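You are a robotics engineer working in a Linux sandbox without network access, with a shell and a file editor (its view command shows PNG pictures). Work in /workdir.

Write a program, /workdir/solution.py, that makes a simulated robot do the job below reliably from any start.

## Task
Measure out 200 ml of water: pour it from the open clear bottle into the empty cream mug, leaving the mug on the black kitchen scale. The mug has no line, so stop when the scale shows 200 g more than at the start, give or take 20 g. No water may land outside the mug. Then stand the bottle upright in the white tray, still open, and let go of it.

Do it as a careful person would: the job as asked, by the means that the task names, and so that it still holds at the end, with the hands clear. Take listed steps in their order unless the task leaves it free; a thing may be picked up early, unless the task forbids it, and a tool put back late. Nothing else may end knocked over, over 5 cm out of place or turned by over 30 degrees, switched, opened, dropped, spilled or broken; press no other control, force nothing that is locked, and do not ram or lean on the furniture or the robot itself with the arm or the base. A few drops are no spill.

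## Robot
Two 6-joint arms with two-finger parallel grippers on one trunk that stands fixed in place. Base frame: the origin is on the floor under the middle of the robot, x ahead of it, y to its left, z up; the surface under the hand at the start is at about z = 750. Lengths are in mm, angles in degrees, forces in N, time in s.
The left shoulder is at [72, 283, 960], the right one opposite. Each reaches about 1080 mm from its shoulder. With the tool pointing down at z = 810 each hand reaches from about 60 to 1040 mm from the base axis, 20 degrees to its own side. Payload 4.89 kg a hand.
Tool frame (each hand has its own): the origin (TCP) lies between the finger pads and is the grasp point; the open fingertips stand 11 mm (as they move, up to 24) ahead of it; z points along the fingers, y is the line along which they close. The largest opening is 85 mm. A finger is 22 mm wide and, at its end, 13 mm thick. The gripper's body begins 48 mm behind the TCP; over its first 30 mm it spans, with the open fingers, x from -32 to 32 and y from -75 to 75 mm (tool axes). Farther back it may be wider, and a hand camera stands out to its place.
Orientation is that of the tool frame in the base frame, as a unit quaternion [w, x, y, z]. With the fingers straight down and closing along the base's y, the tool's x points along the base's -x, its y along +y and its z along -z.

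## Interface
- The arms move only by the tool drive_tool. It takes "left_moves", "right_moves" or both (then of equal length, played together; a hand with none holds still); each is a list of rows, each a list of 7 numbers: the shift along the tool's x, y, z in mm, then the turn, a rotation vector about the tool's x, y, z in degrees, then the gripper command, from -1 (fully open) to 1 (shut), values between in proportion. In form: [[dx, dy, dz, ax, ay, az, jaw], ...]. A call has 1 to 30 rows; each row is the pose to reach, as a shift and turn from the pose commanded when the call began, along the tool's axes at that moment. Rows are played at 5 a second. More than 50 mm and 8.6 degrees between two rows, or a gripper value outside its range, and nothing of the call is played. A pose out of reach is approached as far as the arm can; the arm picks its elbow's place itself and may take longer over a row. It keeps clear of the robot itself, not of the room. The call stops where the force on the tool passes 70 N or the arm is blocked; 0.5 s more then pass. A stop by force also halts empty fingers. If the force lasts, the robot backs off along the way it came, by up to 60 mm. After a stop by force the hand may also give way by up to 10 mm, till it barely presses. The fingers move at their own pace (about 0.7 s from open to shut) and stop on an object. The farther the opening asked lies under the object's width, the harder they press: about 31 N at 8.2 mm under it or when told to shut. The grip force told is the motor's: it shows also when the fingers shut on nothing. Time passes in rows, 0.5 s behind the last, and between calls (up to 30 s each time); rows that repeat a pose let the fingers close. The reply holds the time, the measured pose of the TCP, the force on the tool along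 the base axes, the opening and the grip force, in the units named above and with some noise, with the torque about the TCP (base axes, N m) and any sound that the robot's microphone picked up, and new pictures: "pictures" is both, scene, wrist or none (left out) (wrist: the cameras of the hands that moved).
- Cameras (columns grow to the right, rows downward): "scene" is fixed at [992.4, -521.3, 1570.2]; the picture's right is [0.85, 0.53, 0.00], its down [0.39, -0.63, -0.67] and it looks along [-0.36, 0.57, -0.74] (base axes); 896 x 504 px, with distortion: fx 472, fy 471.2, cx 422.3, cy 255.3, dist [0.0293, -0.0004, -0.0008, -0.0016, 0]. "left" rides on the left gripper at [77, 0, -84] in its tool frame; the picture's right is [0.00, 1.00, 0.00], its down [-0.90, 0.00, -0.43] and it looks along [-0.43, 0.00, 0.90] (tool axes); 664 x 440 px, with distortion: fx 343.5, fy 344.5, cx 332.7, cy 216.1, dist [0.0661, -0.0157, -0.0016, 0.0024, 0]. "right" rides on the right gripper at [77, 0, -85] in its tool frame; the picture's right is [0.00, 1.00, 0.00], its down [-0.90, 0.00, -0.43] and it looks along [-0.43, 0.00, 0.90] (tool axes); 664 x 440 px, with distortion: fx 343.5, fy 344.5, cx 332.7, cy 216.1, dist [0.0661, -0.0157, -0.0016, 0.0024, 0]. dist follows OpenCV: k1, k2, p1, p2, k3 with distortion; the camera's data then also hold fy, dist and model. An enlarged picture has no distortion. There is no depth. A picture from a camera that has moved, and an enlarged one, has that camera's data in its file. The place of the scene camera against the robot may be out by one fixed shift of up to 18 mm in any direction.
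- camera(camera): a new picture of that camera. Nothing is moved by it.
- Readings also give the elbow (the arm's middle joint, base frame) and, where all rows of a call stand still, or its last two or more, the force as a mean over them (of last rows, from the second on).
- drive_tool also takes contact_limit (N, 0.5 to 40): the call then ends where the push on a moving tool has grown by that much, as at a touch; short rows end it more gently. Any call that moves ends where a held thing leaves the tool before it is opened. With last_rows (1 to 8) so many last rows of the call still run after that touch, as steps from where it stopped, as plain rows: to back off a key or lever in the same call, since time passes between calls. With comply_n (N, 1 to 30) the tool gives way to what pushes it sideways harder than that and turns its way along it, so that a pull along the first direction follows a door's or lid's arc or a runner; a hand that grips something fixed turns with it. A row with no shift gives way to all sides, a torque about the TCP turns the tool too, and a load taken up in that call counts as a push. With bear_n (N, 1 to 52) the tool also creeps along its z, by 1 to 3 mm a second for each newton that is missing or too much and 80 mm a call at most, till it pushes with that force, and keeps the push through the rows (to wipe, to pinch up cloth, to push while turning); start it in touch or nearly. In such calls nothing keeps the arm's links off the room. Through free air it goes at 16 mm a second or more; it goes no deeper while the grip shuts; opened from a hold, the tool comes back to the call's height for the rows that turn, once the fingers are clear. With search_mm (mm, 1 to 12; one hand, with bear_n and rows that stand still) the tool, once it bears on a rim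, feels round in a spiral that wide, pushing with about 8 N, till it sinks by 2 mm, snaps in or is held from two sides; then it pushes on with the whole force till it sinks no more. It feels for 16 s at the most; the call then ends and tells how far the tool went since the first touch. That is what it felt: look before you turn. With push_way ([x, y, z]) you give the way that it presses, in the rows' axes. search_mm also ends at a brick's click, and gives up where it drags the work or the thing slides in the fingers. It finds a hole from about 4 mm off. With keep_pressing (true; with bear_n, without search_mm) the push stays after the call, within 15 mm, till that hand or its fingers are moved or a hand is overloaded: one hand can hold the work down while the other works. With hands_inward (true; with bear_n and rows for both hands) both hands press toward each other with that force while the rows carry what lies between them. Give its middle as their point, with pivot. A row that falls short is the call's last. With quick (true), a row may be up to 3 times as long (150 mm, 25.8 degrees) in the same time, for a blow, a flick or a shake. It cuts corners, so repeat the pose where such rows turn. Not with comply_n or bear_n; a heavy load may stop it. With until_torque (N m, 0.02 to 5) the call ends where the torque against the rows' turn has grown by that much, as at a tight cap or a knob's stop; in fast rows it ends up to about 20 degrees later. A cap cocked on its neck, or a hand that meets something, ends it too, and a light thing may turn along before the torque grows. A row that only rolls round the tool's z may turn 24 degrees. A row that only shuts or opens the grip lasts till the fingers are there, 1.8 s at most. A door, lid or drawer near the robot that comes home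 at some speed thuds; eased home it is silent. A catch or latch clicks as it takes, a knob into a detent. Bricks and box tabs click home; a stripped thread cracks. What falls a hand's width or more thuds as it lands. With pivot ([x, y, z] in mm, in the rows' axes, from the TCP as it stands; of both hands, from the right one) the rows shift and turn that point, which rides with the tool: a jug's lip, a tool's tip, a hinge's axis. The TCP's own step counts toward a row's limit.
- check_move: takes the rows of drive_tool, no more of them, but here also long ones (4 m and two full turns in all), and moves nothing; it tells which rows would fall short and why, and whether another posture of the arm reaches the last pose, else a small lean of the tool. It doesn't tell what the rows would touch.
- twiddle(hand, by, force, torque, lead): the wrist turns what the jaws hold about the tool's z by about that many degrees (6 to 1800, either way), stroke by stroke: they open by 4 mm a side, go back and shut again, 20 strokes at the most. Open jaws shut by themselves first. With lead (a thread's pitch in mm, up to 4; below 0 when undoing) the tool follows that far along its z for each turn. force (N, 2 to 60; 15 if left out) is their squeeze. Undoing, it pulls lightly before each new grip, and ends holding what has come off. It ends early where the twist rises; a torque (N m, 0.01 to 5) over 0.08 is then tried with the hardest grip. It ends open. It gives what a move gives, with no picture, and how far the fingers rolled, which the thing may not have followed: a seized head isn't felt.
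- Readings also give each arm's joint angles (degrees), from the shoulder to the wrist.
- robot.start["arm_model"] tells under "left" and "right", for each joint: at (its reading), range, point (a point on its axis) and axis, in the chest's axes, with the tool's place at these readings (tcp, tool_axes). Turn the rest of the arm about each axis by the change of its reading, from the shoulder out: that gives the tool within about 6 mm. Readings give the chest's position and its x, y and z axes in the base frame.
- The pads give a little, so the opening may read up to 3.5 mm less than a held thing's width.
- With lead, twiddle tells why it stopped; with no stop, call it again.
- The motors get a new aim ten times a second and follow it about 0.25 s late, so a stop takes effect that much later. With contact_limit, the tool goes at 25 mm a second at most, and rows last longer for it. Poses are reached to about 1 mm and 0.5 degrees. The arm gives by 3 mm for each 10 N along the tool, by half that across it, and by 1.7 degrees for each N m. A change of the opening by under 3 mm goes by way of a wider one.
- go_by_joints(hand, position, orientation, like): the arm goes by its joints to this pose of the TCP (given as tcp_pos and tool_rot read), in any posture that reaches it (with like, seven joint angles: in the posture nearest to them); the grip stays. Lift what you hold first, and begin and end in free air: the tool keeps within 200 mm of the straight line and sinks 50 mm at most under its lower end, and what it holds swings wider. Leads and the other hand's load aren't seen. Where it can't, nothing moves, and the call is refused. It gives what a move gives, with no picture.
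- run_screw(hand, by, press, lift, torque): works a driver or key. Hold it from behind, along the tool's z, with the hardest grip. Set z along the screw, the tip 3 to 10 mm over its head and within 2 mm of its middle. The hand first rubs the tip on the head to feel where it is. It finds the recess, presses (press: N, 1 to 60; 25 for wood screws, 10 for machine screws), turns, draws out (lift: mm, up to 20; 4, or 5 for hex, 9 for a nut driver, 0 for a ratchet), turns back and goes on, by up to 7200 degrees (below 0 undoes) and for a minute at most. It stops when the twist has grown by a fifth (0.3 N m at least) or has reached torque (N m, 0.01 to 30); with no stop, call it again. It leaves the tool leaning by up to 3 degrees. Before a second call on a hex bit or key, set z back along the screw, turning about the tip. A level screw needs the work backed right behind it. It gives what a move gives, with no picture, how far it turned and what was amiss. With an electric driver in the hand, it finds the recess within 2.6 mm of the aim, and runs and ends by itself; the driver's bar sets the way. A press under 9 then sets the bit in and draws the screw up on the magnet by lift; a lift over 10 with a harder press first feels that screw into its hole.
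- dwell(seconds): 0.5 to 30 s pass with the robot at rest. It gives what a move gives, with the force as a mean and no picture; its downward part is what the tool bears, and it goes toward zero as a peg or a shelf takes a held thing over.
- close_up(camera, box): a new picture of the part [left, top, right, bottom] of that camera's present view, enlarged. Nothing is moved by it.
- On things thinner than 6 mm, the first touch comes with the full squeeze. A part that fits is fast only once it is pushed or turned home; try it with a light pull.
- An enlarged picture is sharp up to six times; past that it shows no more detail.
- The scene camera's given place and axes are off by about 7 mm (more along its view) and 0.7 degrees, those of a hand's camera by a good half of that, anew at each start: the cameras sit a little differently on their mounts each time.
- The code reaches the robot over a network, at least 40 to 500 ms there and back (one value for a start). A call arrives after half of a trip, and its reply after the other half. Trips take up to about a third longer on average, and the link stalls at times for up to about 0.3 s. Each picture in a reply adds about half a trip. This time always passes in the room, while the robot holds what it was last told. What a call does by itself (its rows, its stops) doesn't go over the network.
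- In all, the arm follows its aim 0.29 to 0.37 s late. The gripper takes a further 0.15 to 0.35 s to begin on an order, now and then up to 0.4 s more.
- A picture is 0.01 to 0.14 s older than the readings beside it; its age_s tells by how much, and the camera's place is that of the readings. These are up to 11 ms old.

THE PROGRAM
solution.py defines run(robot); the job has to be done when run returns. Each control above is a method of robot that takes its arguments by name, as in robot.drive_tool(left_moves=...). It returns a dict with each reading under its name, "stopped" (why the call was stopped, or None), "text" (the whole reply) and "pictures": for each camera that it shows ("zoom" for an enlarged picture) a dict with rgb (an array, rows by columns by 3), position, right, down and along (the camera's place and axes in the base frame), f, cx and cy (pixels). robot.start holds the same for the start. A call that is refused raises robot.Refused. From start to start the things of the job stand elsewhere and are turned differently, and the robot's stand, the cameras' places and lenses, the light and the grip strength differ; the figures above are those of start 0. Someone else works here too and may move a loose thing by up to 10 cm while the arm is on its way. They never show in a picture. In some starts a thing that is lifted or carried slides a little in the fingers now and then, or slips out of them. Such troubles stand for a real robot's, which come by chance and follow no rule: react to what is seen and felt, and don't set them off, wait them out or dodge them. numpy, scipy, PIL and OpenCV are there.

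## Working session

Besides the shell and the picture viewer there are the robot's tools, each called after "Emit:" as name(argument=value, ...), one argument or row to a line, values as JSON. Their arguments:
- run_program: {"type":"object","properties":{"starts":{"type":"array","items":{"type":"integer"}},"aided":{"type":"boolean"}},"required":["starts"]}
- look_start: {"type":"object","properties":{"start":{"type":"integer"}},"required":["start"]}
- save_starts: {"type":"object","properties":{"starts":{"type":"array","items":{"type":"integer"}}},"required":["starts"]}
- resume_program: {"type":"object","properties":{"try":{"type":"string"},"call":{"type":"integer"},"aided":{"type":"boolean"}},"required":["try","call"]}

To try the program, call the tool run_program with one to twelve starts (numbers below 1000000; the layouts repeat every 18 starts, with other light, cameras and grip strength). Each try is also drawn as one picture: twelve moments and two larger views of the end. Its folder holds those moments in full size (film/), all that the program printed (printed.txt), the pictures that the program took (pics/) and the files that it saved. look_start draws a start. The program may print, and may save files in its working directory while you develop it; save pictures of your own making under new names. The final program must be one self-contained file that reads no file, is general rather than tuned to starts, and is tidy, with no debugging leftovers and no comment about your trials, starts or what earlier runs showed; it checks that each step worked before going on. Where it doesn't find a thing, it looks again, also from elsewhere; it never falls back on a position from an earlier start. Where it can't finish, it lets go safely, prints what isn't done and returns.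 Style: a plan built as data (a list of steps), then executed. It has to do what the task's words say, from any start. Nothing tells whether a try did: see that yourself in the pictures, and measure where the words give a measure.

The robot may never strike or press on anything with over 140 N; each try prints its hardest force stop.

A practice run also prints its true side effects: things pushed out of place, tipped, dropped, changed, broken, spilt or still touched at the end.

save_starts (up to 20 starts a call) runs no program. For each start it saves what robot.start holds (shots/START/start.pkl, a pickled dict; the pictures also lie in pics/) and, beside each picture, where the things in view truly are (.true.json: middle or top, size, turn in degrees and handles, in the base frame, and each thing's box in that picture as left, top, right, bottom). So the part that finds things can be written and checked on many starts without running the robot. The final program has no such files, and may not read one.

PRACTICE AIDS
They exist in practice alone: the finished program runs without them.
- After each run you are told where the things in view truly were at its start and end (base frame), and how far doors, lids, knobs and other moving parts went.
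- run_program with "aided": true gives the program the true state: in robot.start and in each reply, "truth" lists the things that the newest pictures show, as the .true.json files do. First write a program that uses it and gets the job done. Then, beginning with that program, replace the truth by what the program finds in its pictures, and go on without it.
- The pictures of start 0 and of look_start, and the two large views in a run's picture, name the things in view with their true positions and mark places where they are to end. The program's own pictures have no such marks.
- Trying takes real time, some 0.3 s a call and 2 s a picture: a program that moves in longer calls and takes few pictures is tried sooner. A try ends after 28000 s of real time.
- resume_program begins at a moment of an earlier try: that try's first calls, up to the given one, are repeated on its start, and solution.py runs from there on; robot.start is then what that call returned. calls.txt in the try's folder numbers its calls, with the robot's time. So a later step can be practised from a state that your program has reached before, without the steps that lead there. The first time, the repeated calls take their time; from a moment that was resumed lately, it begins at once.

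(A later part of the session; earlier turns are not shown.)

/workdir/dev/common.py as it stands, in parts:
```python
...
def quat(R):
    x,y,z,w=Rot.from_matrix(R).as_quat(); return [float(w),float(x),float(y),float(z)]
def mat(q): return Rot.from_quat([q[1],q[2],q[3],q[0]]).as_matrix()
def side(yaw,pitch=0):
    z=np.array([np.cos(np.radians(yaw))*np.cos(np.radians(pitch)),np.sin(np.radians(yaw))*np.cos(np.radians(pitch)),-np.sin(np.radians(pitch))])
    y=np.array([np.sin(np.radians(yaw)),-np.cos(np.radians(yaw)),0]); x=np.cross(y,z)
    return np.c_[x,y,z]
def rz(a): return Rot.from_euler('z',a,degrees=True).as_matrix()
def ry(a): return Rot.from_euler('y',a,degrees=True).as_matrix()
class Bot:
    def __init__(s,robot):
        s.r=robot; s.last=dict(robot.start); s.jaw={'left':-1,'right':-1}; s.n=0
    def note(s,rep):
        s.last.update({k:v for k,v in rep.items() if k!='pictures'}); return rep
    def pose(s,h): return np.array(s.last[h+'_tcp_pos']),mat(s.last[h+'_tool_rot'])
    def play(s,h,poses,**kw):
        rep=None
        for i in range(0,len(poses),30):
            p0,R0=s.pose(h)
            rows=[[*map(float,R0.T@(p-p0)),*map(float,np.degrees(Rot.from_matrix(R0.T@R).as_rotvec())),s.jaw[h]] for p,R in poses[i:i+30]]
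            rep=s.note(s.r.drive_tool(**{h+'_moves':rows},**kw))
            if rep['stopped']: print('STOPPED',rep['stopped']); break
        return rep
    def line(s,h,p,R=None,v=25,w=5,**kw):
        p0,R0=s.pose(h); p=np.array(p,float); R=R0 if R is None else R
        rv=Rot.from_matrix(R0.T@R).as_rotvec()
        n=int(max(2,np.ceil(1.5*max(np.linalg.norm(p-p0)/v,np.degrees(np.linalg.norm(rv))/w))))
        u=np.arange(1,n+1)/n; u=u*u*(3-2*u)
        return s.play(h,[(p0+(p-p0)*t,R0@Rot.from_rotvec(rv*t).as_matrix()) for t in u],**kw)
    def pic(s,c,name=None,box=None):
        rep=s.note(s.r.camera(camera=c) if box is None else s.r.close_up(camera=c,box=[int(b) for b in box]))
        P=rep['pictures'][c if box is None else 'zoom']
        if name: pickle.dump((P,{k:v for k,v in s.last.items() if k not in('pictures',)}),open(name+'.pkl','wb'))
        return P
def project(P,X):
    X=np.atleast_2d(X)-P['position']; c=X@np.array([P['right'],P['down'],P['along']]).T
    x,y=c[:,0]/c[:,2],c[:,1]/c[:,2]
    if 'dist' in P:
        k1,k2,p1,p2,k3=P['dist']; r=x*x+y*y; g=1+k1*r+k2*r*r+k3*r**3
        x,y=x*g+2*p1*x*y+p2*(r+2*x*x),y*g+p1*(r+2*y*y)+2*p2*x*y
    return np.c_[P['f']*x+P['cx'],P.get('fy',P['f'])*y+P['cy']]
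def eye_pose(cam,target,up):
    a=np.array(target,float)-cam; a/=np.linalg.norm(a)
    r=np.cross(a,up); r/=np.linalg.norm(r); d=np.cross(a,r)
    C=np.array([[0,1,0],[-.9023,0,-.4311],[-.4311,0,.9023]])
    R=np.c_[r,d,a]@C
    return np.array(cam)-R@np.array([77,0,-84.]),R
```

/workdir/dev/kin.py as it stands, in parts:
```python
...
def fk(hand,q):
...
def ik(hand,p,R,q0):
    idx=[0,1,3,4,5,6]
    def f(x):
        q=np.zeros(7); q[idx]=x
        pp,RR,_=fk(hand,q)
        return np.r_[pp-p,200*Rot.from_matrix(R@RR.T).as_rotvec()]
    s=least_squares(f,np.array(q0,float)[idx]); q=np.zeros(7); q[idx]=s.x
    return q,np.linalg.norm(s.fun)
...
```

View /workdir/pics/m.png

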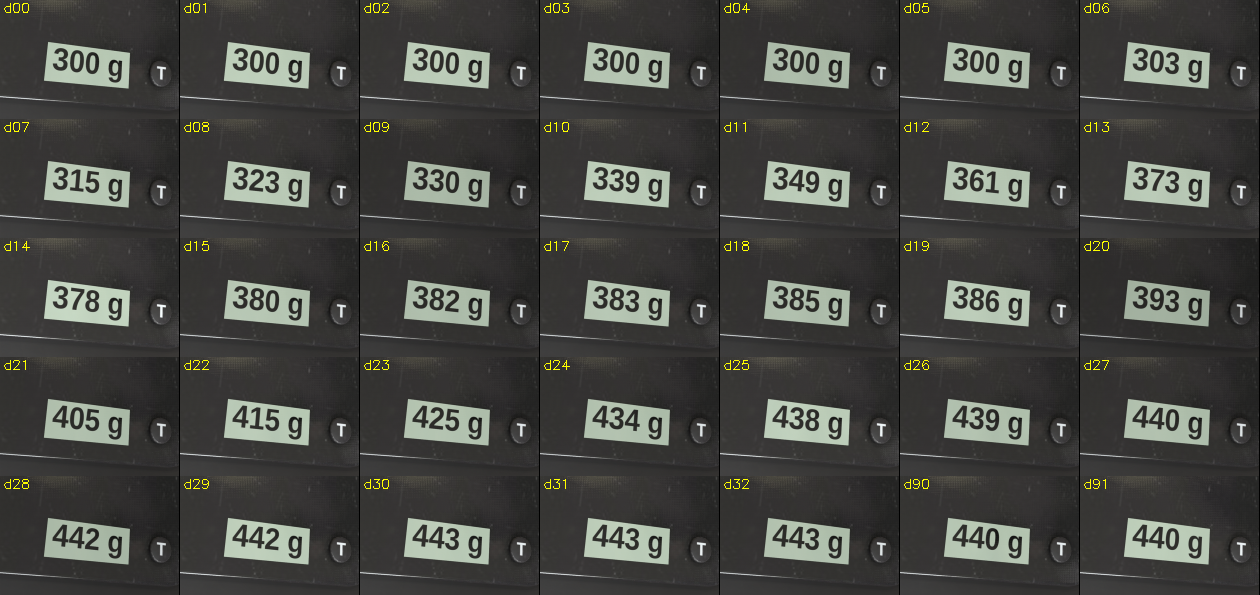

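View /workdir/pics/m2.png

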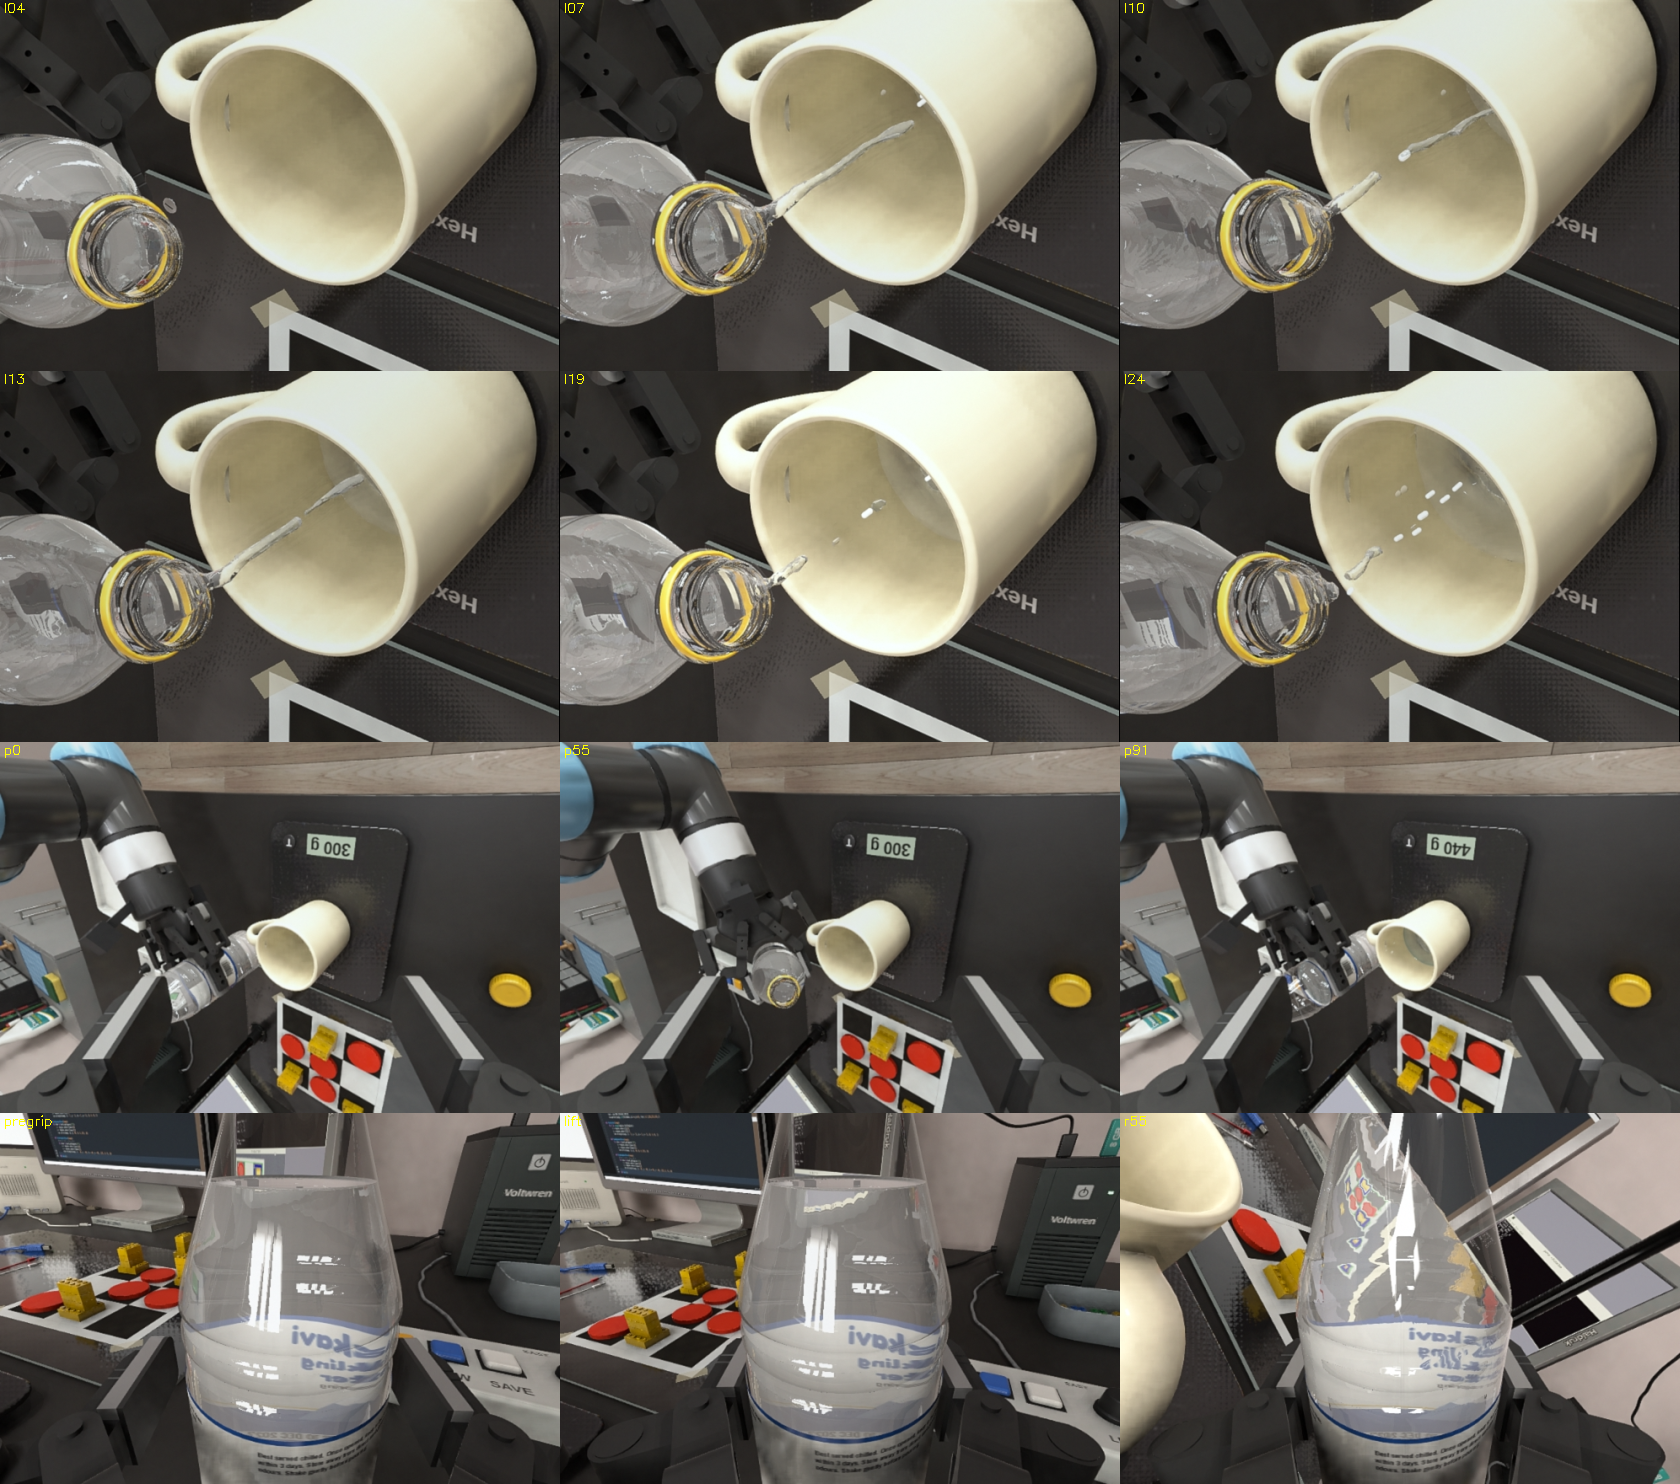

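```bash
cd /workdir; cat > dev/clear.py <<'E'
import sys; sys.path.insert(0,'dev')
from common import *
def box(x,y,z,s=5):
    g=[np.linspace(a,b,max(2,int((b-a)/s)+1)) for a,b in (x,y,z)]
    return np.stack(np.meshgrid(*g),-1).reshape(-1,3)
G=[]
for sg in (1,-1):
    G.append(box((-11,11),(30,46),(-20,20))*[1,sg,1])
    G.append(box((-14,14),(30,58),(-35,-15))*[1,sg,1])
    G.append(box((-20,20),(10,72),(-80,-35))*[1,sg,1])
G.append(box((-38,38),(-38,38),(-150,-48)))
G.append(box((60,110),(-25,25),(-120,-70)))
G=np.vstack(G)
def bottle(grip):
    h=np.arange(0,214,2.); r=np.interp(h,[0,6,138,148,158,168,178,188,195,197,204,205,213],[26,32,32,29.5,25.5,21,17,13.2,12.5,16.3,15.5,13.5,13.5])
    a=np.radians(np.arange(0,360,10))
    return np.stack([np.repeat(h-grip,len(a)),np.outer(r,np.cos(a)).ravel(),np.outer(r,np.sin(a)).ravel()-4],-1)
def dist(X):
    r=np.hypot(X[:,0],X[:,1]); z=X[:,2]
    body=np.hypot(np.maximum(r-39,0),np.maximum(z-863,0))
    handle=np.hypot(np.maximum(r-50,0),np.maximum(z-828,0))-27
    return np.minimum(body,handle).min(), z.min()-772
for grip in (95,105,115):
  Bt=bottle(grip); print('grip',grip)
  for th,uu in [(0,-170),(15,-135),(30,-90),(45,-35),(55,-8),(60,-8),(64,-8),(67,-8),(70,-8),(75,-8),(80,-8),(85,-8),(90,-8),(100,-8)]:
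    R=side(0)@rz(-th); lip=np.array([213-grip,-11.5,-4])
    for h in range(10,200):
        p=np.array([0,uu,863+h])-R@lip
        a=dist(G@R.T+p); b=dist(Bt@R.T+p)
        if min(a+b)>=12: break
    print(th,uu,'h',h,'tcp',p.round(),np.round(a),np.round(b))
E
python3 dev/clear.py
```

```text
grip 95
0 -170 h 134 tcp [   4. -182.  879.] [44. 69.] [72. 12.]
15 -135 h 131 tcp [   4. -177.  883.] [42. 64.] [78. 13.]
30 -90 h 113 tcp [   4. -159.  880.] [26. 54.] [61. 12.]
45 -35 h 115 tcp [   4. -127.  903.] [12. 66.] [48. 45.]
55 -8 h 112 tcp [   4. -111.  917.] [13. 74.] [49. 67.]
60 -8 h 100 tcp [   4. -116.  914.] [12. 70.] [48. 70.]
64 -8 h 92 tcp [   4. -119.  914.] [13. 68.] [48. 74.]
67 -8 h 83 tcp [   4. -121.  910.] [12. 64.] [45. 74.]
70 -8 h 73 tcp [   4. -123.  906.] [12. 60.] [40. 74.]
75 -8 h 35 tcp [   4. -125.  879.] [15. 32.] [12. 53.]
80 -8 h 29 tcp [   4. -126.  883.] [22. 36.] [13. 64.]
85 -8 h 22 tcp [   4. -127.  886.] [19. 41.] [12. 75.]
90 -8 h 17 tcp [   4. -126.  892.] [15. 48.] [12. 88.]
100 -8 h 15 tcp [   4. -122.  910.] [15. 63.] [13. 99.]
grip 105
0 -170 h 134 tcp [   4. -182.  889.] [49. 79.] [72. 12.]
15 -135 h 131 tcp [   4. -174.  893.] [42. 74.] [78. 13.]
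30 -90 h 113 tcp [   4. -154.  888.] [26. 63.] [61. 12.]
45 -35 h 115 tcp [   4. -119.  910.] [12. 73.] [48. 45.]
55 -8 h 112 tcp [   4. -103.  922.] [13. 80.] [49. 67.]
60 -8 h 100 tcp [   4. -107.  919.] [12. 75.] [48. 70.]
64 -8 h 93 tcp [   4. -110.  919.] [12. 74.] [49. 75.]
67 -8 h 88 tcp [   4. -112.  919.] [13. 73.] [49. 79.]
70 -8 h 81 tcp [   4. -113.  918.] [12. 71.] [47. 82.]
75 -8 h 67 tcp [   4. -115.  913.] [12. 66.] [41. 85.]
80 -8 h 29 tcp [   4. -116.  885.] [13. 38.] [13. 64.]
85 -8 h 22 tcp [   4. -117.  887.] [18. 42.] [12. 75.]
90 -8 h 17 tcp [   4. -116.  892.] [15. 48.] [12. 88.]
100 -8 h 15 tcp [   4. -112.  908.] [13. 62.] [13. 99.]
grip 115
0 -170 h 134 tcp [   4. -182.  899.] [55. 89.] [72. 12.]
15 -135 h 131 tcp [   4. -171.  902.] [44. 84.] [78. 13.]
30 -90 h 113 tcp [   4. -149.  897.] [26. 72.] [61. 12.]
45 -35 h 115 tcp [   4. -112.  917.] [12. 80.] [48. 45.]
55 -8 h 112 tcp [  4. -95. 928.] [13. 86.] [49. 67.]
60 -8 h 100 tcp [  4. -99. 924.] [12. 80.] [48. 70.]
64 -8 h 93 tcp [   4. -101.  923.] [12. 78.] [49. 75.]
67 -8 h 88 tcp [   4. -103.  923.] [12. 77.] [49. 79.]
70 -8 h 84 tcp [   4. -104.  924.] [13. 78.] [50. 85.]
75 -8 h 75 tcp [   4. -106.  924.] [13. 77.] [48. 93.]
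80 -8 h 63 tcp [   4. -107.  920.] [12. 74.] [44. 98.]
85 -8 h 47 tcp [   4. -107.  913.] [12. 67.] [ 35. 100.]
90 -8 h 17 tcp [   4. -106.  892.] [13. 48.] [12. 88.]
100 -8 h 16 tcp [   4. -103.  907.] [12. 61.] [ 14. 100.]
```

```bash
cd /workdir; python3 - <<'E'
import re
s=open('dev/common.py').read()
s=s.replace("s.jaw={'left':-1,'right':-1}; s.n=0","s.jaw={'left':-1,'right':-1}; s.n=0; s.cmd={}")
s=s.replace("    def pose(s,h): return np.array(s.last[h+'_tcp_pos']),mat(s.last[h+'_tool_rot'])",
"    def meas(s,h): return np.array(s.last[h+'_tcp_pos']),mat(s.last[h+'_tool_rot'])\n    def pose(s,h): return s.cmd.get(h) or s.meas(h)")
s=s.replace("            if rep['stopped']: print('STOPPED',rep['stopped']); break","            s.cmd[h]=poses[i:i+30][-1]\n            if rep['stopped'] or np.linalg.norm(s.meas(h)[0]-s.cmd[h][0])>4: print('STOPPED',h,rep['stopped'],s.meas(h)[0]-s.cmd[h][0]); s.cmd[h]=None; break")
open('dev/common.py','w').write(s)
E
cat > dev/e3.py <<'E'
import time
def watch(cam,target,lift=12):
    p,R=eye_pose(cam,target,[-1,0,0])
    R2=R@ry(-lift)
    return np.array(cam)-R2@np.array([77,0,-84.]),R2
def run(robot):
    b=Bot(robot); t0=time.time()
    T={t['name']:t for t in robot.start['truth']}
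    def upd():
        for t in b.last['truth']:
            o=T.get(t['name'])
            if o and t['name']!='water bottle' and np.linalg.norm(np.subtract(o['centre'],t['centre']))>2: print('MOVED',t['name'],o['centre'],t['centre'],o.get('yaw'),t.get('yaw'))
            T[t['name']]=t
    def st(tag):
        upd(); t=T['water bottle']; p,R=b.meas('right')
        print(tag,round(time.time()-t0),b.last['clock'],b.last['right_tcp_pos'],b.last['right_force'],b.last['right_width'],b.last['right_gripper_force'],t['centre'],t['tilt'],'inhand',(R.T@(t['centre']-p)).round(0),[l for l in b.last['text'].split('\n') if 'sound' in l or 'thud' in l])
    def C(n): return np.array(T[n]['centre'])
    def zoom(name,X,w):
        P=dict(b.r.start['pictures']['left']); p,R=b.meas('left')
        P.update(position=p+R@[77,0,-84],right=R@[0,1,0],down=R@[-.9023,0,-.4311],along=R@[-.4311,0,.9023])
        u=project(P,X)[0]
        b.pic('left',name,[u[0]-w,u[1]-w*.66,u[0]+w,u[1]+w*.66]); st(name)
    try:
        b.note(robot.go_by_joints(hand='right',position=[595,-200,1220],orientation=quat(side(0,30)),like=[10,0,0,110,20,-90,0]))
        b.cmd['right']=(np.array([595,-200,1220.]),side(0,30))
        b.pic('right','surveyR'); st('sR')
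        b.line('left',*watch([580,230,1300],[820,130,800],10),v=40,w=7)
        b.pic('left','surveyL'); st('sL')
        ring=C('water bottle')+[0,0,95]
        b.line('left',*watch(ring+[-170,220,220],ring),v=40,w=7)
        R=side(20); z=R[:,2]
        def g(): return np.r_[C('water bottle')[:2],845]
        b.line('right',g()-z*170+[0,0,160],R,v=40,w=7);st('high')
        b.line('right',g()-z*170+[0,0,85],R,v=40,w=7)
        b.pic('right','side170'); st('170')
        zoom('ring170',C('water bottle')+[0,0,95],150)
        b.line('right',g()-z*70+[0,0,40],R,v=30,w=7)
        b.pic('right','side70'); st('70')
        b.line('right',g()+z*4,R,v=15,w=7); st('at')
        b.jaw['right']=1
        b.play('right',[b.pose('right')]*2); st('shut')
        b.line('right',b.pose('right')[0]+[0,0,35],R,v=10); st('lifted')
        rim=C('mug')+[0,18,48]
        b.line('left',*watch(rim+[-60,170,260],rim+[0,-30,0],6),v=40,w=7)
        b.pic('left','mug'); st('mug')
        rim=C('mug')+[0,18,48]
        R=side(8); u=-R[:,1]; z=R[:,2]
        def pose(th):
            Rt=R@rz(-th); off=Rt@np.array([118,-11.5,-4.])
            uu=np.interp(th,[0,30,45,55,100],[-170,-90,-35,-10,-10]); h=np.interp(th,[0,30,45,55,60,67,75,85],[135,115,95,80,65,48,35,24])
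            return rim+u*uu+[0,0,h]-off,Rt
        b.line('right',*pose(0),v=15,w=3); st('beside')
        b.play('right',[pose(t) for t in np.linspace(0,55,21)[1:]]); st('55')
        zoom('t55',rim+[-35,-10,0],150)
        b.play('right',[pose(t) for t in np.linspace(55,72,21)[1:]]); st('72')
        b.play('right',[pose(t) for t in np.linspace(72,79,26)[1:]])
        zoom('t79',rim+[-35,-10,0],150)
        b.play('right',[pose(t) for t in np.linspace(79,85.5,31)[1:]])
        b.note(robot.dwell(seconds=2))
        zoom('t85',rim+[-35,-10,0],150)
        b.play('right',[pose(t) for t in np.r_[np.linspace(85.5,55,11)[1:],np.linspace(55,0,18)[1:]]]); st('up')
        t=C('piece tray'); R=side(5); z=R[:,2]
        b.line('right',np.array([t[0],t[1],885])+4*z,R,v=20); st('over')
        b.line('left',*watch([650,t[1]+380,1200],t,10),v=40,w=7)
        b.pic('left','tray'); st('tray'); t=C('piece tray')
        b.line('right',np.array([t[0],t[1],875])+4*z,R,v=15); st('low')
        rep=b.line('right',np.array([t[0],t[1],835])+4*z,R,v=3,contact_limit=4); st('down')
        b.jaw['right']=-1
        b.play('right',[b.pose('right')]*2); st('open')
        b.line('right',b.pose('right')[0]-z*130,v=20)
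        b.pic('left','end'); st('end')
    except robot.Refused as e: print('REFUSED',e)
E
cat dev/common.py dev/e3.py > solution.py; python3 - <<'E'
import sys; sys.path.insert(0,'/workdir/dev')
exec(open('/workdir/solution.py').read())
from kin import ik,fk
np.set_printoptions(precision=0,suppress=True,linewidth=200)
def show(n,cam,tg,l):
    p,R=watch(np.array(cam,float),np.array(tg,float),l)
    q,e=ik('left',p,R,[0,10,0,80,90,70,0]); pts=fk('left',q)[2]
    P=dict(position=np.array(cam),right=R@[0,1,0],down=R@[-.9023,0,-.4311],along=R@[-.4311,0,.9023],f=343,cx=332,cy=216)
    print(n,p,q,round(e),'w1',pts[4],'w2',pts[5],project(P,tg))
show('survey',[580,230,1300],[820,130,800],10)
for ring in ([652,-17,951],[900,30,951],[850,-111,951],[950,-200,951]):
    ring=np.array(ring); show('ring',ring+[-170,220,220],ring,12)
for rim in ([778,150,863],[878,250,863],[878,150,863]):
    rim=np.array(rim); show('rim',rim+[-60,170,260],rim+[0,-30,0],6)
for t in ([820,-374,761],[929,-143,761],[760,-264,761]):
    show('tray',[650,t[1]+380,1200],t,10)
E
```

```text
survey [ 670.  216. 1231.] [ 2. 12.  0. 67. 90. 79.  4.] 0 w1 [ 536.  394. 1448.] w2 [ 531.  267. 1448.] [[332. 156.]]
ring [ 578.  160. 1128.] [ -5.  -3.   0. 111. 124.  45.   8.] 0 w1 [ 408.  443. 1265.] w2 [ 419.  317. 1265.] [[332. 143.]]
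ring [ 826.  207. 1128.] [ -7.  29.   0.  70. 114.  45.   5.] 0 w1 [ 651.  486. 1268.] w2 [ 667.  360. 1268.] [[332. 143.]]
ring [ 776.   66. 1128.] [  5.  27.   0.  76. 128.  49.  21.] 0 w1 [ 633.  365. 1251.] w2 [ 623.  239. 1251.] [[332. 143.]]
ring [ 876.  -23. 1128.] [ 11.  47.   0.  43. 120.  51.  27.] 0 w1 [ 751.  283. 1244.] w2 [ 727.  158. 1244.] [[332. 143.]]
rim [ 781.  262. 1048.] [ -9.  38.   0.  56.  76.  55. -18.] 0 w1 [ 705.  518. 1268.] w2 [ 725.  392. 1268.] [[332. 180.]]
rim [ 881.  362. 1048.] [-15.  68.   0.  -0.  47.  57. -24.] 3 w1 [ 792.  606. 1272.] w2 [ 824.  484. 1272.] [[332. 180.]]
rim [ 881.  262. 1048.] [ -8.  63.   0.  11.  56.  55. -17.] 0 w1 [ 807.  520. 1267.] w2 [ 825.  394. 1267.] [[332. 180.]]
tray [ 728.  -48. 1137.] [ 14.  33.   0.  60. 106.  51.  19.] 0 w1 [ 662.  257. 1297.] w2 [ 630.  134. 1297.] [[332. 156.]]
tray [ 741.  192. 1148.] [ -6.  19.   0.  78. 106.  49.   1.] 0 w1 [ 587.  464. 1313.] w2 [ 600.  338. 1313.] [[332. 156.]]
tray [ 720.   57. 1132.] [ 6. 29.  0. 63. 91. 49.  4.] 0 w1 [ 654.  351. 1316.] w2 [ 640.  225. 1316.] [[332. 156.]]
```

```bash
cd /workdir; sed -i 's/watch(rim+\[-60,170,260\],rim+\[0,-30,0\],6)/watch(rim+[-130,170,240],rim+[-30,-20,0],10)/' dev/e3.py; cat dev/common.py dev/e3.py > solution.py
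```

```text
(no output)
```

Emit:
run_program(
  starts=[2,3,11,17],
  aided=true,
)

```text
start 2: the program ran to its end; ended at 80 s after 34 calls; force stops 0; side effects: water bottle tipped; spilled 105 ml or g; spilled 105 ml, and the words allow no drop; piece tray was pushed out of place; something was spilt; picture: runs/004_start2/film.png
truly, at the start (base frame, mm): water bottle middle [760.0, 94.0, 856.0], turned 49.0 degrees; mug middle [878.0, 232.0, 815.0], turned -90.0 degrees; piece tray middle [929.0, -143.0, 761.0], turned 6.0 degrees
truly, at the end (base frame, mm): water bottle middle [1011.0, -228.0, 797.0], turned -19.0 degrees; mug middle [878.0, 232.0, 815.0], turned -90.0 degrees; piece tray middle [1052.0, -374.0, 761.0], turned 37.0 degrees; level dial middle [1097.0, -190.0, 788.0], turned to 0.0 degrees (shut 0.0, open 70.0); save key middle [1099.0, -146.0, 781.0], slid to -0.0 (shut 0.0, open 2.0); key box middle [1095.0, -120.0, 765.0], turned -90.0 degrees; new key middle [1099.0, -112.0, 781.0], slid to -0.0 (shut 0.0, open 2.0); hint key middle [1099.0, -78.0, 781.0], slid to -0.0 (shut 0.0, open 2.0); read key middle [1099.0, -44.0, 781.0], slid to -0.0 (shut 0.0, open 2.0); kitchen scale tare button middle [774.0, 195.0, 769.0], slid to -0.0 (shut 0.0, open 2.0); camera shutter middle [1123.0, 241.0, 1225.0], slid to 22.0 (shut 0.0, open 22.0); kitchen scale middle [860.0, 250.0, 759.0], turned -90.0 degrees
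truly, parts that move: kitchen scale tare button slides from 0 (shut) to 2 (open) mm: -0 at the start, -0 to -0 on the way, -0 at the end; camera shutter slides from 0 (shut) to 22 (open) mm: 22 at the start, 22 to 22 on the way, 22 at the end; read key slides from 0 (shut) to 2 (open) mm: -0 at the start, -0 to -0 on the way, -0 at the end; hint key slides from 0 (shut) to 2 (open) mm: -0 at the start, -0 to -0 on the way, -0 at the end; new key slides from 0 (shut) to 2 (open) mm: -0 at the start, -0 to -0 on the way, -0 at the end; save key slides from 0 (shut) to 2 (open) mm: -0 at the start, -0 to -0 on the way, -0 at the end; level dial turns from 0 (shut) to 70 (open) degrees: 0 at the start, 0 to 0 on the way, 0 at the end; dial turns from 0 (shut) to 355 (open) degrees: 0 at the start, 0 to 0 on the way, 0 at the end
t79 139 46.6 [899.2, 124.0, 881.7] [0.6, -0.2, -4.7] 61.5 34.1 [886.0, 100.0, 875.0] 73 inhand [-23.  -2. -16.] []
MOVED disc [1139.0, 260.0, 756.0] [1135.0, 199.0, 756.0] 60.0 10.0
MOVED disc [1135.0, 199.0, 756.0] [1078.0, 323.0, 756.0] 10.0 -40.0
MOVED disc [1078.0, 323.0, 756.0] [1139.0, 260.0, 756.0] -40.0 60.0
t85 231 56.2 [900.1, 122.5, 888.9] [0.5, 0.7, -4.3] 61.5 34.2 [886.0, 98.0, 885.0] 79 inhand [-23.  -2. -17.] []
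MOVED disc [1139.0, 260.0, 756.0] [1135.0, 199.0, 756.0] 60.0 10.0
up 271 63.3 [907.5, 70.5, 880.2] [-0.3, -1.5, -2.7] 59.8 35.8 [891.0, 68.0, 856.0] 26 inhand [-24.  -0. -17.] []
MOVED piece tray [929.0, -143.0, 761.0] [973.0, -262.0, 761.0] 6.0 25.0
MOVED disc [1135.0, 199.0, 756.0] [1078.0, 323.0, 756.0] 10.0 -40.0
over 282 67.5 [932.6, -142.5, 885.8] [-0.4, 1.2, -4.6] 59.8 36.2 [916.0, -144.0, 862.0] 27 inhand [-24.   0. -17.] []
tray 292 70.0 [932.6, -142.4, 885.6] [0.8, 0.2, -3.9] 59.8 35.6 [916.0, -144.0, 862.0] 27 inhand [-24.   0. -17.] []
MOVED piece tray [973.0, -262.0, 761.0] [1033.0, -351.0, 761.0] 25.0 38.0
MOVED spare brick [1318.0, -239.0, 759.0] [1318.0, -261.0, 759.0] -2.0 -1.0
MOVED spare brick [1318.0, -261.0, 759.0] [1318.0, -239.0, 759.0] -1.0 -2.0
MOVED spare brick [1318.0, -239.0, 759.0] [1318.0, -283.0, 759.0] -2.0 -7.0
low 299 73.7 [977.1, -260.3, 877.1] [1.6, 3.9, 1.6] 60.4 35.9 [959.0, -261.0, 855.0] 30 inhand [-22.  -1. -18.] []
STOPPED right stopped in row 5 (right hand): the force on the tool changed by as much as was asked; the commanded pose now lies on the row's line, as far along as the tool got [ 0.61522121  0.45137703 41.9       ]
MOVED spare brick [1318.0, -283.0, 759.0] [1318.0, -261.0, 759.0] -7.0 -1.0
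MOVED spare brick [1318.0, -261.0, 759.0] [1318.0, -239.0, 759.0] -1.0 -2.0
MOVED spare brick [1318.0, -239.0, 759.0] [1318.0, -283.0, 759.0] -2.0 -7.0
down 302 75.3 [977.6, -261.2, 876.9] [0.2, 1.1, 0.1] 60.4 36.1 [960.0, -262.0, 854.0] 31 inhand [-23.  -0. -18.] []
MOVED piece tray [1034.0, -352.0, 761.0] [1052.0, -374.0, 761.0] 38.0 37.0
MOVED spare brick [1318.0, -283.0, 759.0] [1318.0, -261.0, 759.0] -7.0 -1.0
MOVED spare brick [1318.0, -261.0, 759.0] [1318.0, -283.0, 759.0] -1.0 -7.0
MOVED spare brick [1318.0, -283.0, 759.0] [1318.0, -239.0, 759.0] -7.0 -2.0
open 310 77.1 [977.4, -262.1, 876.8] [-0.8, 0.6, -0.5] 85.0 0.1 [1011.0, -229.0, 797.0] 81 inhand [-80. -30.  37.] []
end 322 79.9 [847.2, -274.5, 876.7] [-0.6, -0.3, -0.2] 85.0 0.0 [1011.0, -228.0, 797.0] 81 inhand [-79. -32. 168.] []

start 3: the program ran to its end; ended at 77 s after 34 calls; force stops 0; side effects: none; picture: runs/004_start3/film.png
truly, at the start (base frame, mm): water bottle middle [828.0, 46.0, 856.0], turned 148.0 degrees; mug middle [878.0, 182.0, 815.0], turned -90.0 degrees; piece tray middle [825.0, -223.0, 761.0], turned -54.0 degrees
truly, at the end (base frame, mm): water bottle middle [825.0, -224.0, 860.0], turned 133.0 degrees; mug middle [878.0, 182.0, 815.0], turned -90.0 degrees; piece tray middle [825.0, -223.0, 761.0], turned -54.0 degrees; kitchen scale tare button middle [774.0, 145.0, 769.0], slid to -0.0 (shut 0.0, open 2.0); level dial middle [1097.0, -240.0, 788.0], turned to 0.0 degrees (shut 0.0, open 70.0); save key middle [1099.0, -196.0, 781.0], slid to -0.0 (shut 0.0, open 2.0); kitchen scale middle [860.0, 200.0, 759.0], turned -90.0 degrees; key box middle [1095.0, -170.0, 765.0], turned -90.0 degrees; new key middle [1099.0, -162.0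, 781.0], slid to -0.0 (shut 0.0, open 2.0); camera shutter middle [1123.0, 191.0, 1225.0], slid to 22.0 (shut 0.0, open 22.0); hint key middle [1099.0, -128.0, 781.0], slid to -0.0 (shut 0.0, open 2.0); read key middle [1099.0, -94.0, 782.0], slid to -0.0 (shut 0.0, open 2.0)
truly, parts that move: kitchen scale tare button slides from 0 (shut) to 2 (open) mm: -0 at the start, -0 to -0 on the way, -0 at the end; camera shutter slides from 0 (shut) to 22 (open) mm: 22 at the start, 22 to 22 on the way, 22 at the end; read key slides from 0 (shut) to 2 (open) mm: -0 at the start, -0 to -0 on the way, -0 at the end; hint key slides from 0 (shut) to 2 (open) mm: -0 at the start, -0 to -0 on the way, -0 at the end; new key slides from 0 (shut) to 2 (open) mm: -0 at the start, -0 to -0 on the way, -0 at the end; level dial turns from 0 (shut) to 70 (open) degrees: 0 at the start, 0 to 0 on the way, 0 at the end; save key slides from 0 (shut) to 2 (open) mm: -0 at the start, -0 to -0 on the way, -0 at the end
 60.0
55 52 33.1 [896.3, 88.4, 885.4] [0.1, -0.1, -4.2] 59.8 30.9 [891.0, 97.0, 892.0] 55 inhand [11.  0. -4.] []
MOVED disc [1139.0, 210.0, 756.0] [1135.0, 149.0, 756.0] 60.0 10.0
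MOVED disc [1135.0, 149.0, 756.0] [1078.0, 273.0, 756.0] 10.0 -40.0
MOVED disc [1078.0, 273.0, 756.0] [1139.0, 210.0, 756.0] -40.0 60.0
t55 57 33.1 [896.3, 88.4, 885.4] [0.1, -0.1, -4.2] 59.8 30.9 [891.0, 97.0, 892.0] 55 inhand [11.  0. -4.] []
MOVED disc [1139.0, 210.0, 756.0] [1135.0, 149.0, 756.0] 60.0 10.0
MOVED disc [1135.0, 149.0, 756.0] [1078.0, 273.0, 756.0] 10.0 -40.0
MOVED disc [1078.0, 273.0, 756.0] [1139.0, 210.0, 756.0] -40.0 60.0
72 88 38.1 [900.1, 77.2, 876.3] [0.4, 0.7, -4.5] 59.8 30.9 [895.0, 88.0, 880.0] 72 inhand [12.  0. -4.] []
MOVED disc [1139.0, 210.0, 756.0] [1135.0, 149.0, 756.0] 60.0 10.0
MOVED disc [1135.0, 149.0, 756.0] [1078.0, 273.0, 756.0] 10.0 -40.0
MOVED disc [1078.0, 273.0, 756.0] [1139.0, 210.0, 756.0] -40.0 60.0
t79 147 43.8 [898.6, 73.7, 882.2] [0.0, 0.2, -4.2] 59.8 31.1 [893.0, 85.0, 885.0] 79 inhand [12.  0. -4.] []
MOVED disc [1139.0, 210.0, 756.0] [1135.0, 149.0, 756.0] 60.0 10.0
MOVED disc [1135.0, 149.0, 756.0] [1078.0, 273.0, 756.0] 10.0 -40.0
MOVED disc [1078.0, 273.0, 756.0] [1139.0, 210.0, 756.0] -40.0 60.0
t85 250 53.5 [900.2, 73.4, 888.9] [1.0, -0.3, -2.2] 59.8 30.7 [895.0, 85.0, 890.0] 86 inhand [12.  0. -3.] []
MOVED disc [1139.0, 210.0, 756.0] [1135.0, 149.0, 756.0] 60.0 10.0
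up 288 59.8 [907.4, 20.9, 879.1] [1.0, -0.4, -2.5] 59.6 30.3 [904.0, 20.0, 891.0] 0 inhand [12.  0. -4.] []
MOVED disc [1135.0, 149.0, 756.0] [1078.0, 273.0, 756.0] 10.0 -40.0
over 298 64.6 [829.1, -222.0, 884.5] [0.4, 0.8, -1.8] 59.6 30.5 [825.0, -222.0, 897.0] 0 inhand [12. -0. -4.] []
tray 306 67.5 [829.0, -221.9, 884.6] [0.5, -0.9, -1.7] 59.6 30.0 [825.0, -222.0, 897.0] 0 inhand [12. -0. -4.] []
low 308 68.9 [828.3, -222.6, 875.2] [-0.3, 1.0, -2.2] 59.6 30.5 [825.0, -223.0, 887.0] 0 inhand [12.  0. -3.] []
STOPPED right stopped in row 14 (right hand): the force on the tool changed by as much as was asked; the commanded pose now lies on the row's line, as far along as the tool got [-0.08477879 -0.64862297 13.7       ]
down 313 72.4 [828.9, -223.3, 848.7] [0.4, -0.7, -0.5] 59.6 30.3 [825.0, -224.0, 861.0] 0 inhand [12.  0. -4.] []
open 315 74.0 [828.9, -223.3, 848.7] [1.2, -0.4, -0.6] 85.3 0.1 [825.0, -224.0, 860.0] 0 inhand [11.  0. -4.] []
end 321 76.7 [698.8, -234.3, 851.4] [0.3, 0.3, -0.9] 85.3 0.1 [825.0, -224.0, 860.0] 0 inhand [  9.   1. 127.] []

start 11: the program ran to its end; ended at 94 s after 34 calls; force stops 0; side effects: piece tray tipped; piece tray on the floor; piece tray was pushed out of place; picture: runs/004_start11/film.png
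truly, at the start (base frame, mm): water bottle middle [847.0, -111.0, 856.0], turned -78.0 degrees; mug middle [828.0, 132.0, 815.0], turned -90.0 degrees; piece tray middle [774.0, -360.0, 761.0], turned 135.0 degrees
truly, at the end (base frame, mm): water bottle middle [721.0, -497.0, 856.0], turned -100.0 degrees; mug middle [828.0, 132.0, 815.0], turned -90.0 degrees; piece tray middle [551.0, -626.0, 11.0], turned 24.0 degrees; kitchen scale tare button middle [724.0, 95.0, 769.0], slid to -0.0 (shut 0.0, open 2.0); camera shutter middle [1073.0, 141.0, 1225.0], slid to 22.0 (shut 0.0, open 22.0); kitchen scale middle [810.0, 150.0, 759.0], turned -90.0 degrees
truly, parts that move: camera shutter slides from 0 (shut) to 22 (open) mm: 22 at the start, 22 to 22 on the way, 22 at the end; kitchen scale tare button slides from 0 (shut) to 2 (open) mm: -0 at the start, -0 to -0 on the way, -0 at the end; hint key slides from 0 (shut) to 2 (open) mm: -0 at the start, -0 to -0 on the way, -0 at the end; read key slides from 0 (shut) to 2 (open) mm: -0 at the start, -0 to -0 on the way, -0 at the end; new key slides from 0 (shut) to 2 (open) mm: -0 at the start, -0 to -0 on the way, -0 at the end; save key slides from 0 (shut) to 2 (open) mm: -0 at the start, -0 to -0 on the way, -0 at the end; level dial turns from 0 (shut) to 70 (open) degrees: 0 at the start, 0 to 0 on the way, 0 at the end
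0.0
MOVED disc [1028.0, 223.0, 756.0] [1089.0, 160.0, 756.0] -40.0 60.0
t55 68 41.1 [846.9, 38.2, 884.3] [-0.3, 0.2, -4.7] 59.0 24.7 [844.0, 31.0, 880.0] 55 inhand [-8.  0. -4.] []
MOVED disc [1089.0, 160.0, 756.0] [1085.0, 99.0, 756.0] 60.0 10.0
MOVED disc [1085.0, 99.0, 756.0] [1028.0, 223.0, 756.0] 10.0 -40.0
MOVED disc [1028.0, 223.0, 756.0] [1089.0, 160.0, 756.0] -40.0 60.0
72 101 47.0 [849.0, 26.3, 876.4] [0.6, -0.6, -3.3] 59.0 25.1 [846.0, 18.0, 874.0] 72 inhand [-8.  0. -4.] []
MOVED disc [1089.0, 160.0, 756.0] [1085.0, 99.0, 756.0] 60.0 10.0
MOVED disc [1085.0, 99.0, 756.0] [1028.0, 223.0, 756.0] 10.0 -40.0
MOVED disc [1028.0, 223.0, 756.0] [1089.0, 160.0, 756.0] -40.0 60.0
t79 165 53.1 [850.0, 23.6, 882.9] [1.1, -0.7, -4.5] 59.0 24.9 [848.0, 15.0, 881.0] 79 inhand [-8. -0. -3.] []
MOVED disc [1089.0, 160.0, 756.0] [1085.0, 99.0, 756.0] 60.0 10.0
MOVED disc [1085.0, 99.0, 756.0] [1028.0, 223.0, 756.0] 10.0 -40.0
MOVED disc [1028.0, 223.0, 756.0] [1089.0, 160.0, 756.0] -40.0 60.0
t85 277 63.7 [849.6, 23.1, 889.5] [0.1, -0.2, -2.6] 59.0 25.2 [847.0, 14.0, 889.0] 85 inhand [-9.  0. -4.] []
MOVED disc [1089.0, 160.0, 756.0] [1085.0, 99.0, 756.0] 60.0 10.0
up 306 70.9 [857.3, -29.6, 879.4] [0.2, -0.2, -2.5] 58.7 24.6 [853.0, -30.0, 865.0] 2 inhand [-14.  -0.  -4.] []
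MOVED piece tray [774.0, -360.0, 761.0] [720.0, -497.0, 761.0] 135.0 146.0
MOVED disc [1085.0, 99.0, 756.0] [1028.0, 223.0, 756.0] 10.0 -40.0
over 318 77.2 [778.1, -359.3, 885.1] [-0.3, 0.2, -2.9] 58.7 24.9 [774.0, -360.0, 871.0] 2 inhand [-14.   0.  -4.] []
tray 328 80.9 [778.0, -359.3, 885.0] [0.4, 0.5, -3.0] 58.7 23.1 [774.0, -360.0, 871.0] 2 inhand [-14.   0.  -4.] []
MOVED piece tray [720.0, -497.0, 761.0] [573.0, -630.0, 326.0] 146.0 50.0
low 336 85.6 [723.5, -497.1, 875.1] [-0.3, -0.1, -2.9] 58.7 24.7 [716.0, -498.0, 859.0] 3 inhand [-16.   0.  -8.] []
STOPPED right stopped in row 6 (right hand): the force on the tool changed by as much as was asked; the commanded pose now lies on the row's line, as far along as the tool got [ 1.52212076e-02 -4.48622971e-01  3.80000000e+01]
MOVED piece tray [573.0, -630.0, 326.0] [551.0, -626.0, 11.0] 50.0 24.0
down 340 87.7 [724.0, -497.1, 873.0] [0.2, 1.2, 0.8] 58.7 24.4 [717.0, -498.0, 857.0] 3 inhand [-16.   0.  -7.] []
open 343 89.6 [723.9, -497.1, 873.0] [0.0, 0.1, -0.5] 84.9 0.1 [721.0, -497.0, 856.0] 0 inhand [-17.  -0.  -3.] []
end 349 92.8 [594.7, -509.2, 873.1] [0.9, -0.9, 0.9] 84.9 0.2 [721.0, -497.0, 856.0] 0 inhand [-17.  -1. 127.] []

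start 17: the program ran to its end; ended at 76 s after 34 calls; force stops 0; side effects: none; picture: runs/004_start17/film.png
truly, at the start (base frame, mm): water bottle middle [888.0, 8.0, 856.0], turned -30.0 degrees; mug middle [828.0, 132.0, 815.0], turned -90.0 degrees; piece tray middle [809.0, -335.0, 761.0], turned -44.0 degrees; kitchen scale tare button middle [724.0, 95.0, 769.0], slid to -0.0 (shut 0.0, open 2.0)
truly, at the end (base frame, mm): water bottle middle [809.0, -335.0, 860.0], turned -45.0 degrees; mug middle [828.0, 132.0, 815.0], turned -90.0 degrees; piece tray middle [809.0, -335.0, 761.0], turned -44.0 degrees; level dial middle [1047.0, -290.0, 788.0], turned to 0.0 degrees (shut 0.0, open 70.0); kitchen scale tare button middle [724.0, 95.0, 769.0], slid to -0.0 (shut 0.0, open 2.0); save key middle [1049.0, -246.0, 781.0], slid to -0.0 (shut 0.0, open 2.0); camera shutter middle [1073.0, 141.0, 1225.0], slid to 22.0 (shut 0.0, open 22.0); key box middle [1045.0, -220.0, 765.0], turned -90.0 degrees; new key middle [1049.0, -212.0, 781.0], slid to -0.0 (shut 0.0, open 2.0); hint key middle [1049.0, -178.0, 781.0], slid to -0.0 (shut 0.0, open 2.0); kitchen scale middle [810.0, 150.0, 759.0], turned -90.0 degrees; read key middle [1049.0, -144.0, 782.0], slid to -0.0 (shut 0.0, open 2.0)
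truly, parts that move: kitchen scale tare button slides from 0 (shut) to 2 (open) mm: -0 at the start, -0 to -0 on the way, -0 at the end; camera shutter slides from 0 (shut) to 22 (open) mm: 22 at the start, 22 to 22 on the way, 22 at the end; read key slides from 0 (shut) to 2 (open) mm: -0 at the start, -0 to -0 on the way, -0 at the end; hint key slides from 0 (shut) to 2 (open) mm: -0 at the start, -0 to -0 on the way, -0 at the end; new key slides from 0 (shut) to 2 (open) mm: -0 at the start, -0 to -0 on the way, -0 at the end; save key slides from 0 (shut) to 2 (open) mm: -0 at the start, -0 to -0 on the way, -0 at the end; level dial turns from 0 (shut) to 70 (open) degrees: 0 at the start, 0 to 0 on the way, 0 at the end

MOVED disc [1085.0, 99.0, 756.0] [1028.0, 223.0, 756.0] 10.0 -40.0
MOVED disc [1028.0, 223.0, 756.0] [1089.0, 160.0, 756.0] -40.0 60.0
t85 247 51.7 [849.5, 23.5, 888.5] [0.1, 0.0, -3.6] 59.0 37.0 [844.0, 34.0, 889.0] 85 inhand [11. -0. -4.] []
MOVED disc [1089.0, 160.0, 756.0] [1085.0, 99.0, 756.0] 60.0 10.0
up 270 58.0 [857.6, -29.2, 879.6] [0.5, 0.5, -2.7] 59.0 36.7 [854.0, -30.0, 891.0] 0 inhand [11.  0. -4.] []
MOVED disc [1085.0, 99.0, 756.0] [1028.0, 223.0, 756.0] 10.0 -40.0
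over 281 63.5 [812.8, -334.7, 885.0] [0.4, 0.1, -2.5] 59.0 36.7 [809.0, -335.0, 896.0] 0 inhand [11. -0. -4.] []
MOVED spare brick [1232.0, -339.0, 759.0] [1232.0, -317.0, 759.0] 5.0 5.0
MOVED spare brick [1232.0, -317.0, 759.0] [1232.0, -361.0, 759.0] 5.0 0.0
MOVED spare brick [1232.0, -361.0, 759.0] [1232.0, -383.0, 759.0] 0.0 -3.0
tray 289 66.6 [812.7, -334.8, 885.4] [0.0, 1.1, -2.6] 59.0 36.7 [809.0, -335.0, 896.0] 0 inhand [11. -0. -4.] []
MOVED spare brick [1232.0, -383.0, 759.0] [1232.0, -339.0, 759.0] -3.0 5.0
MOVED spare brick [1232.0, -339.0, 759.0] [1232.0, -317.0, 759.0] 5.0 5.0
MOVED spare brick [1232.0, -317.0, 759.0] [1232.0, -361.0, 759.0] 5.0 0.0
MOVED spare brick [1232.0, -361.0, 759.0] [1232.0, -383.0, 759.0] 0.0 -3.0
low 291 67.8 [812.9, -334.5, 875.5] [1.0, -0.9, -3.1] 59.0 36.7 [809.0, -335.0, 886.0] 0 inhand [11.  0. -4.] []
STOPPED right stopped in row 14 (right hand): the force on the tool changed by as much as was asked; the commanded pose now lies on the row's line, as far along as the tool got [ 0.51522121 -0.24862297 14.6       ]
MOVED spare brick [1232.0, -383.0, 759.0] [1232.0, -339.0, 759.0] -3.0 5.0
MOVED spare brick [1232.0, -339.0, 759.0] [1232.0, -317.0, 759.0] 5.0 5.0
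MOVED spare brick [1232.0, -317.0, 759.0] [1232.0, -361.0, 759.0] 5.0 0.0
MOVED spare brick [1232.0, -361.0, 759.0] [1232.0, -383.0, 759.0] 0.0 -3.0
down 297 71.2 [813.5, -334.9, 849.6] [-0.5, -0.4, 0.2] 59.0 36.8 [810.0, -335.0, 861.0] 0 inhand [11. -0. -3.] []
MOVED spare brick [1232.0, -383.0, 759.0] [1232.0, -339.0, 759.0] -3.0 5.0
MOVED spare brick [1232.0, -339.0, 759.0] [1232.0, -317.0, 759.0] 5.0 5.0
MOVED spare brick [1232.0, -317.0, 759.0] [1232.0, -361.0, 759.0] 5.0 0.0
MOVED spare brick [1232.0, -361.0, 759.0] [1232.0, -383.0, 759.0] 0.0 -3.0
open 300 72.9 [812.5, -334.7, 849.5] [-0.2, -0.1, -0.1] 85.0 0.1 [809.0, -335.0, 860.0] 0 inhand [11. -0. -3.] []
end 305 75.7 [683.4, -345.7, 851.0] [0.6, 0.7, -0.6] 85.0 0.1 [809.0, -335.0, 860.0] 0 inhand [  9.   1. 126.] []
```

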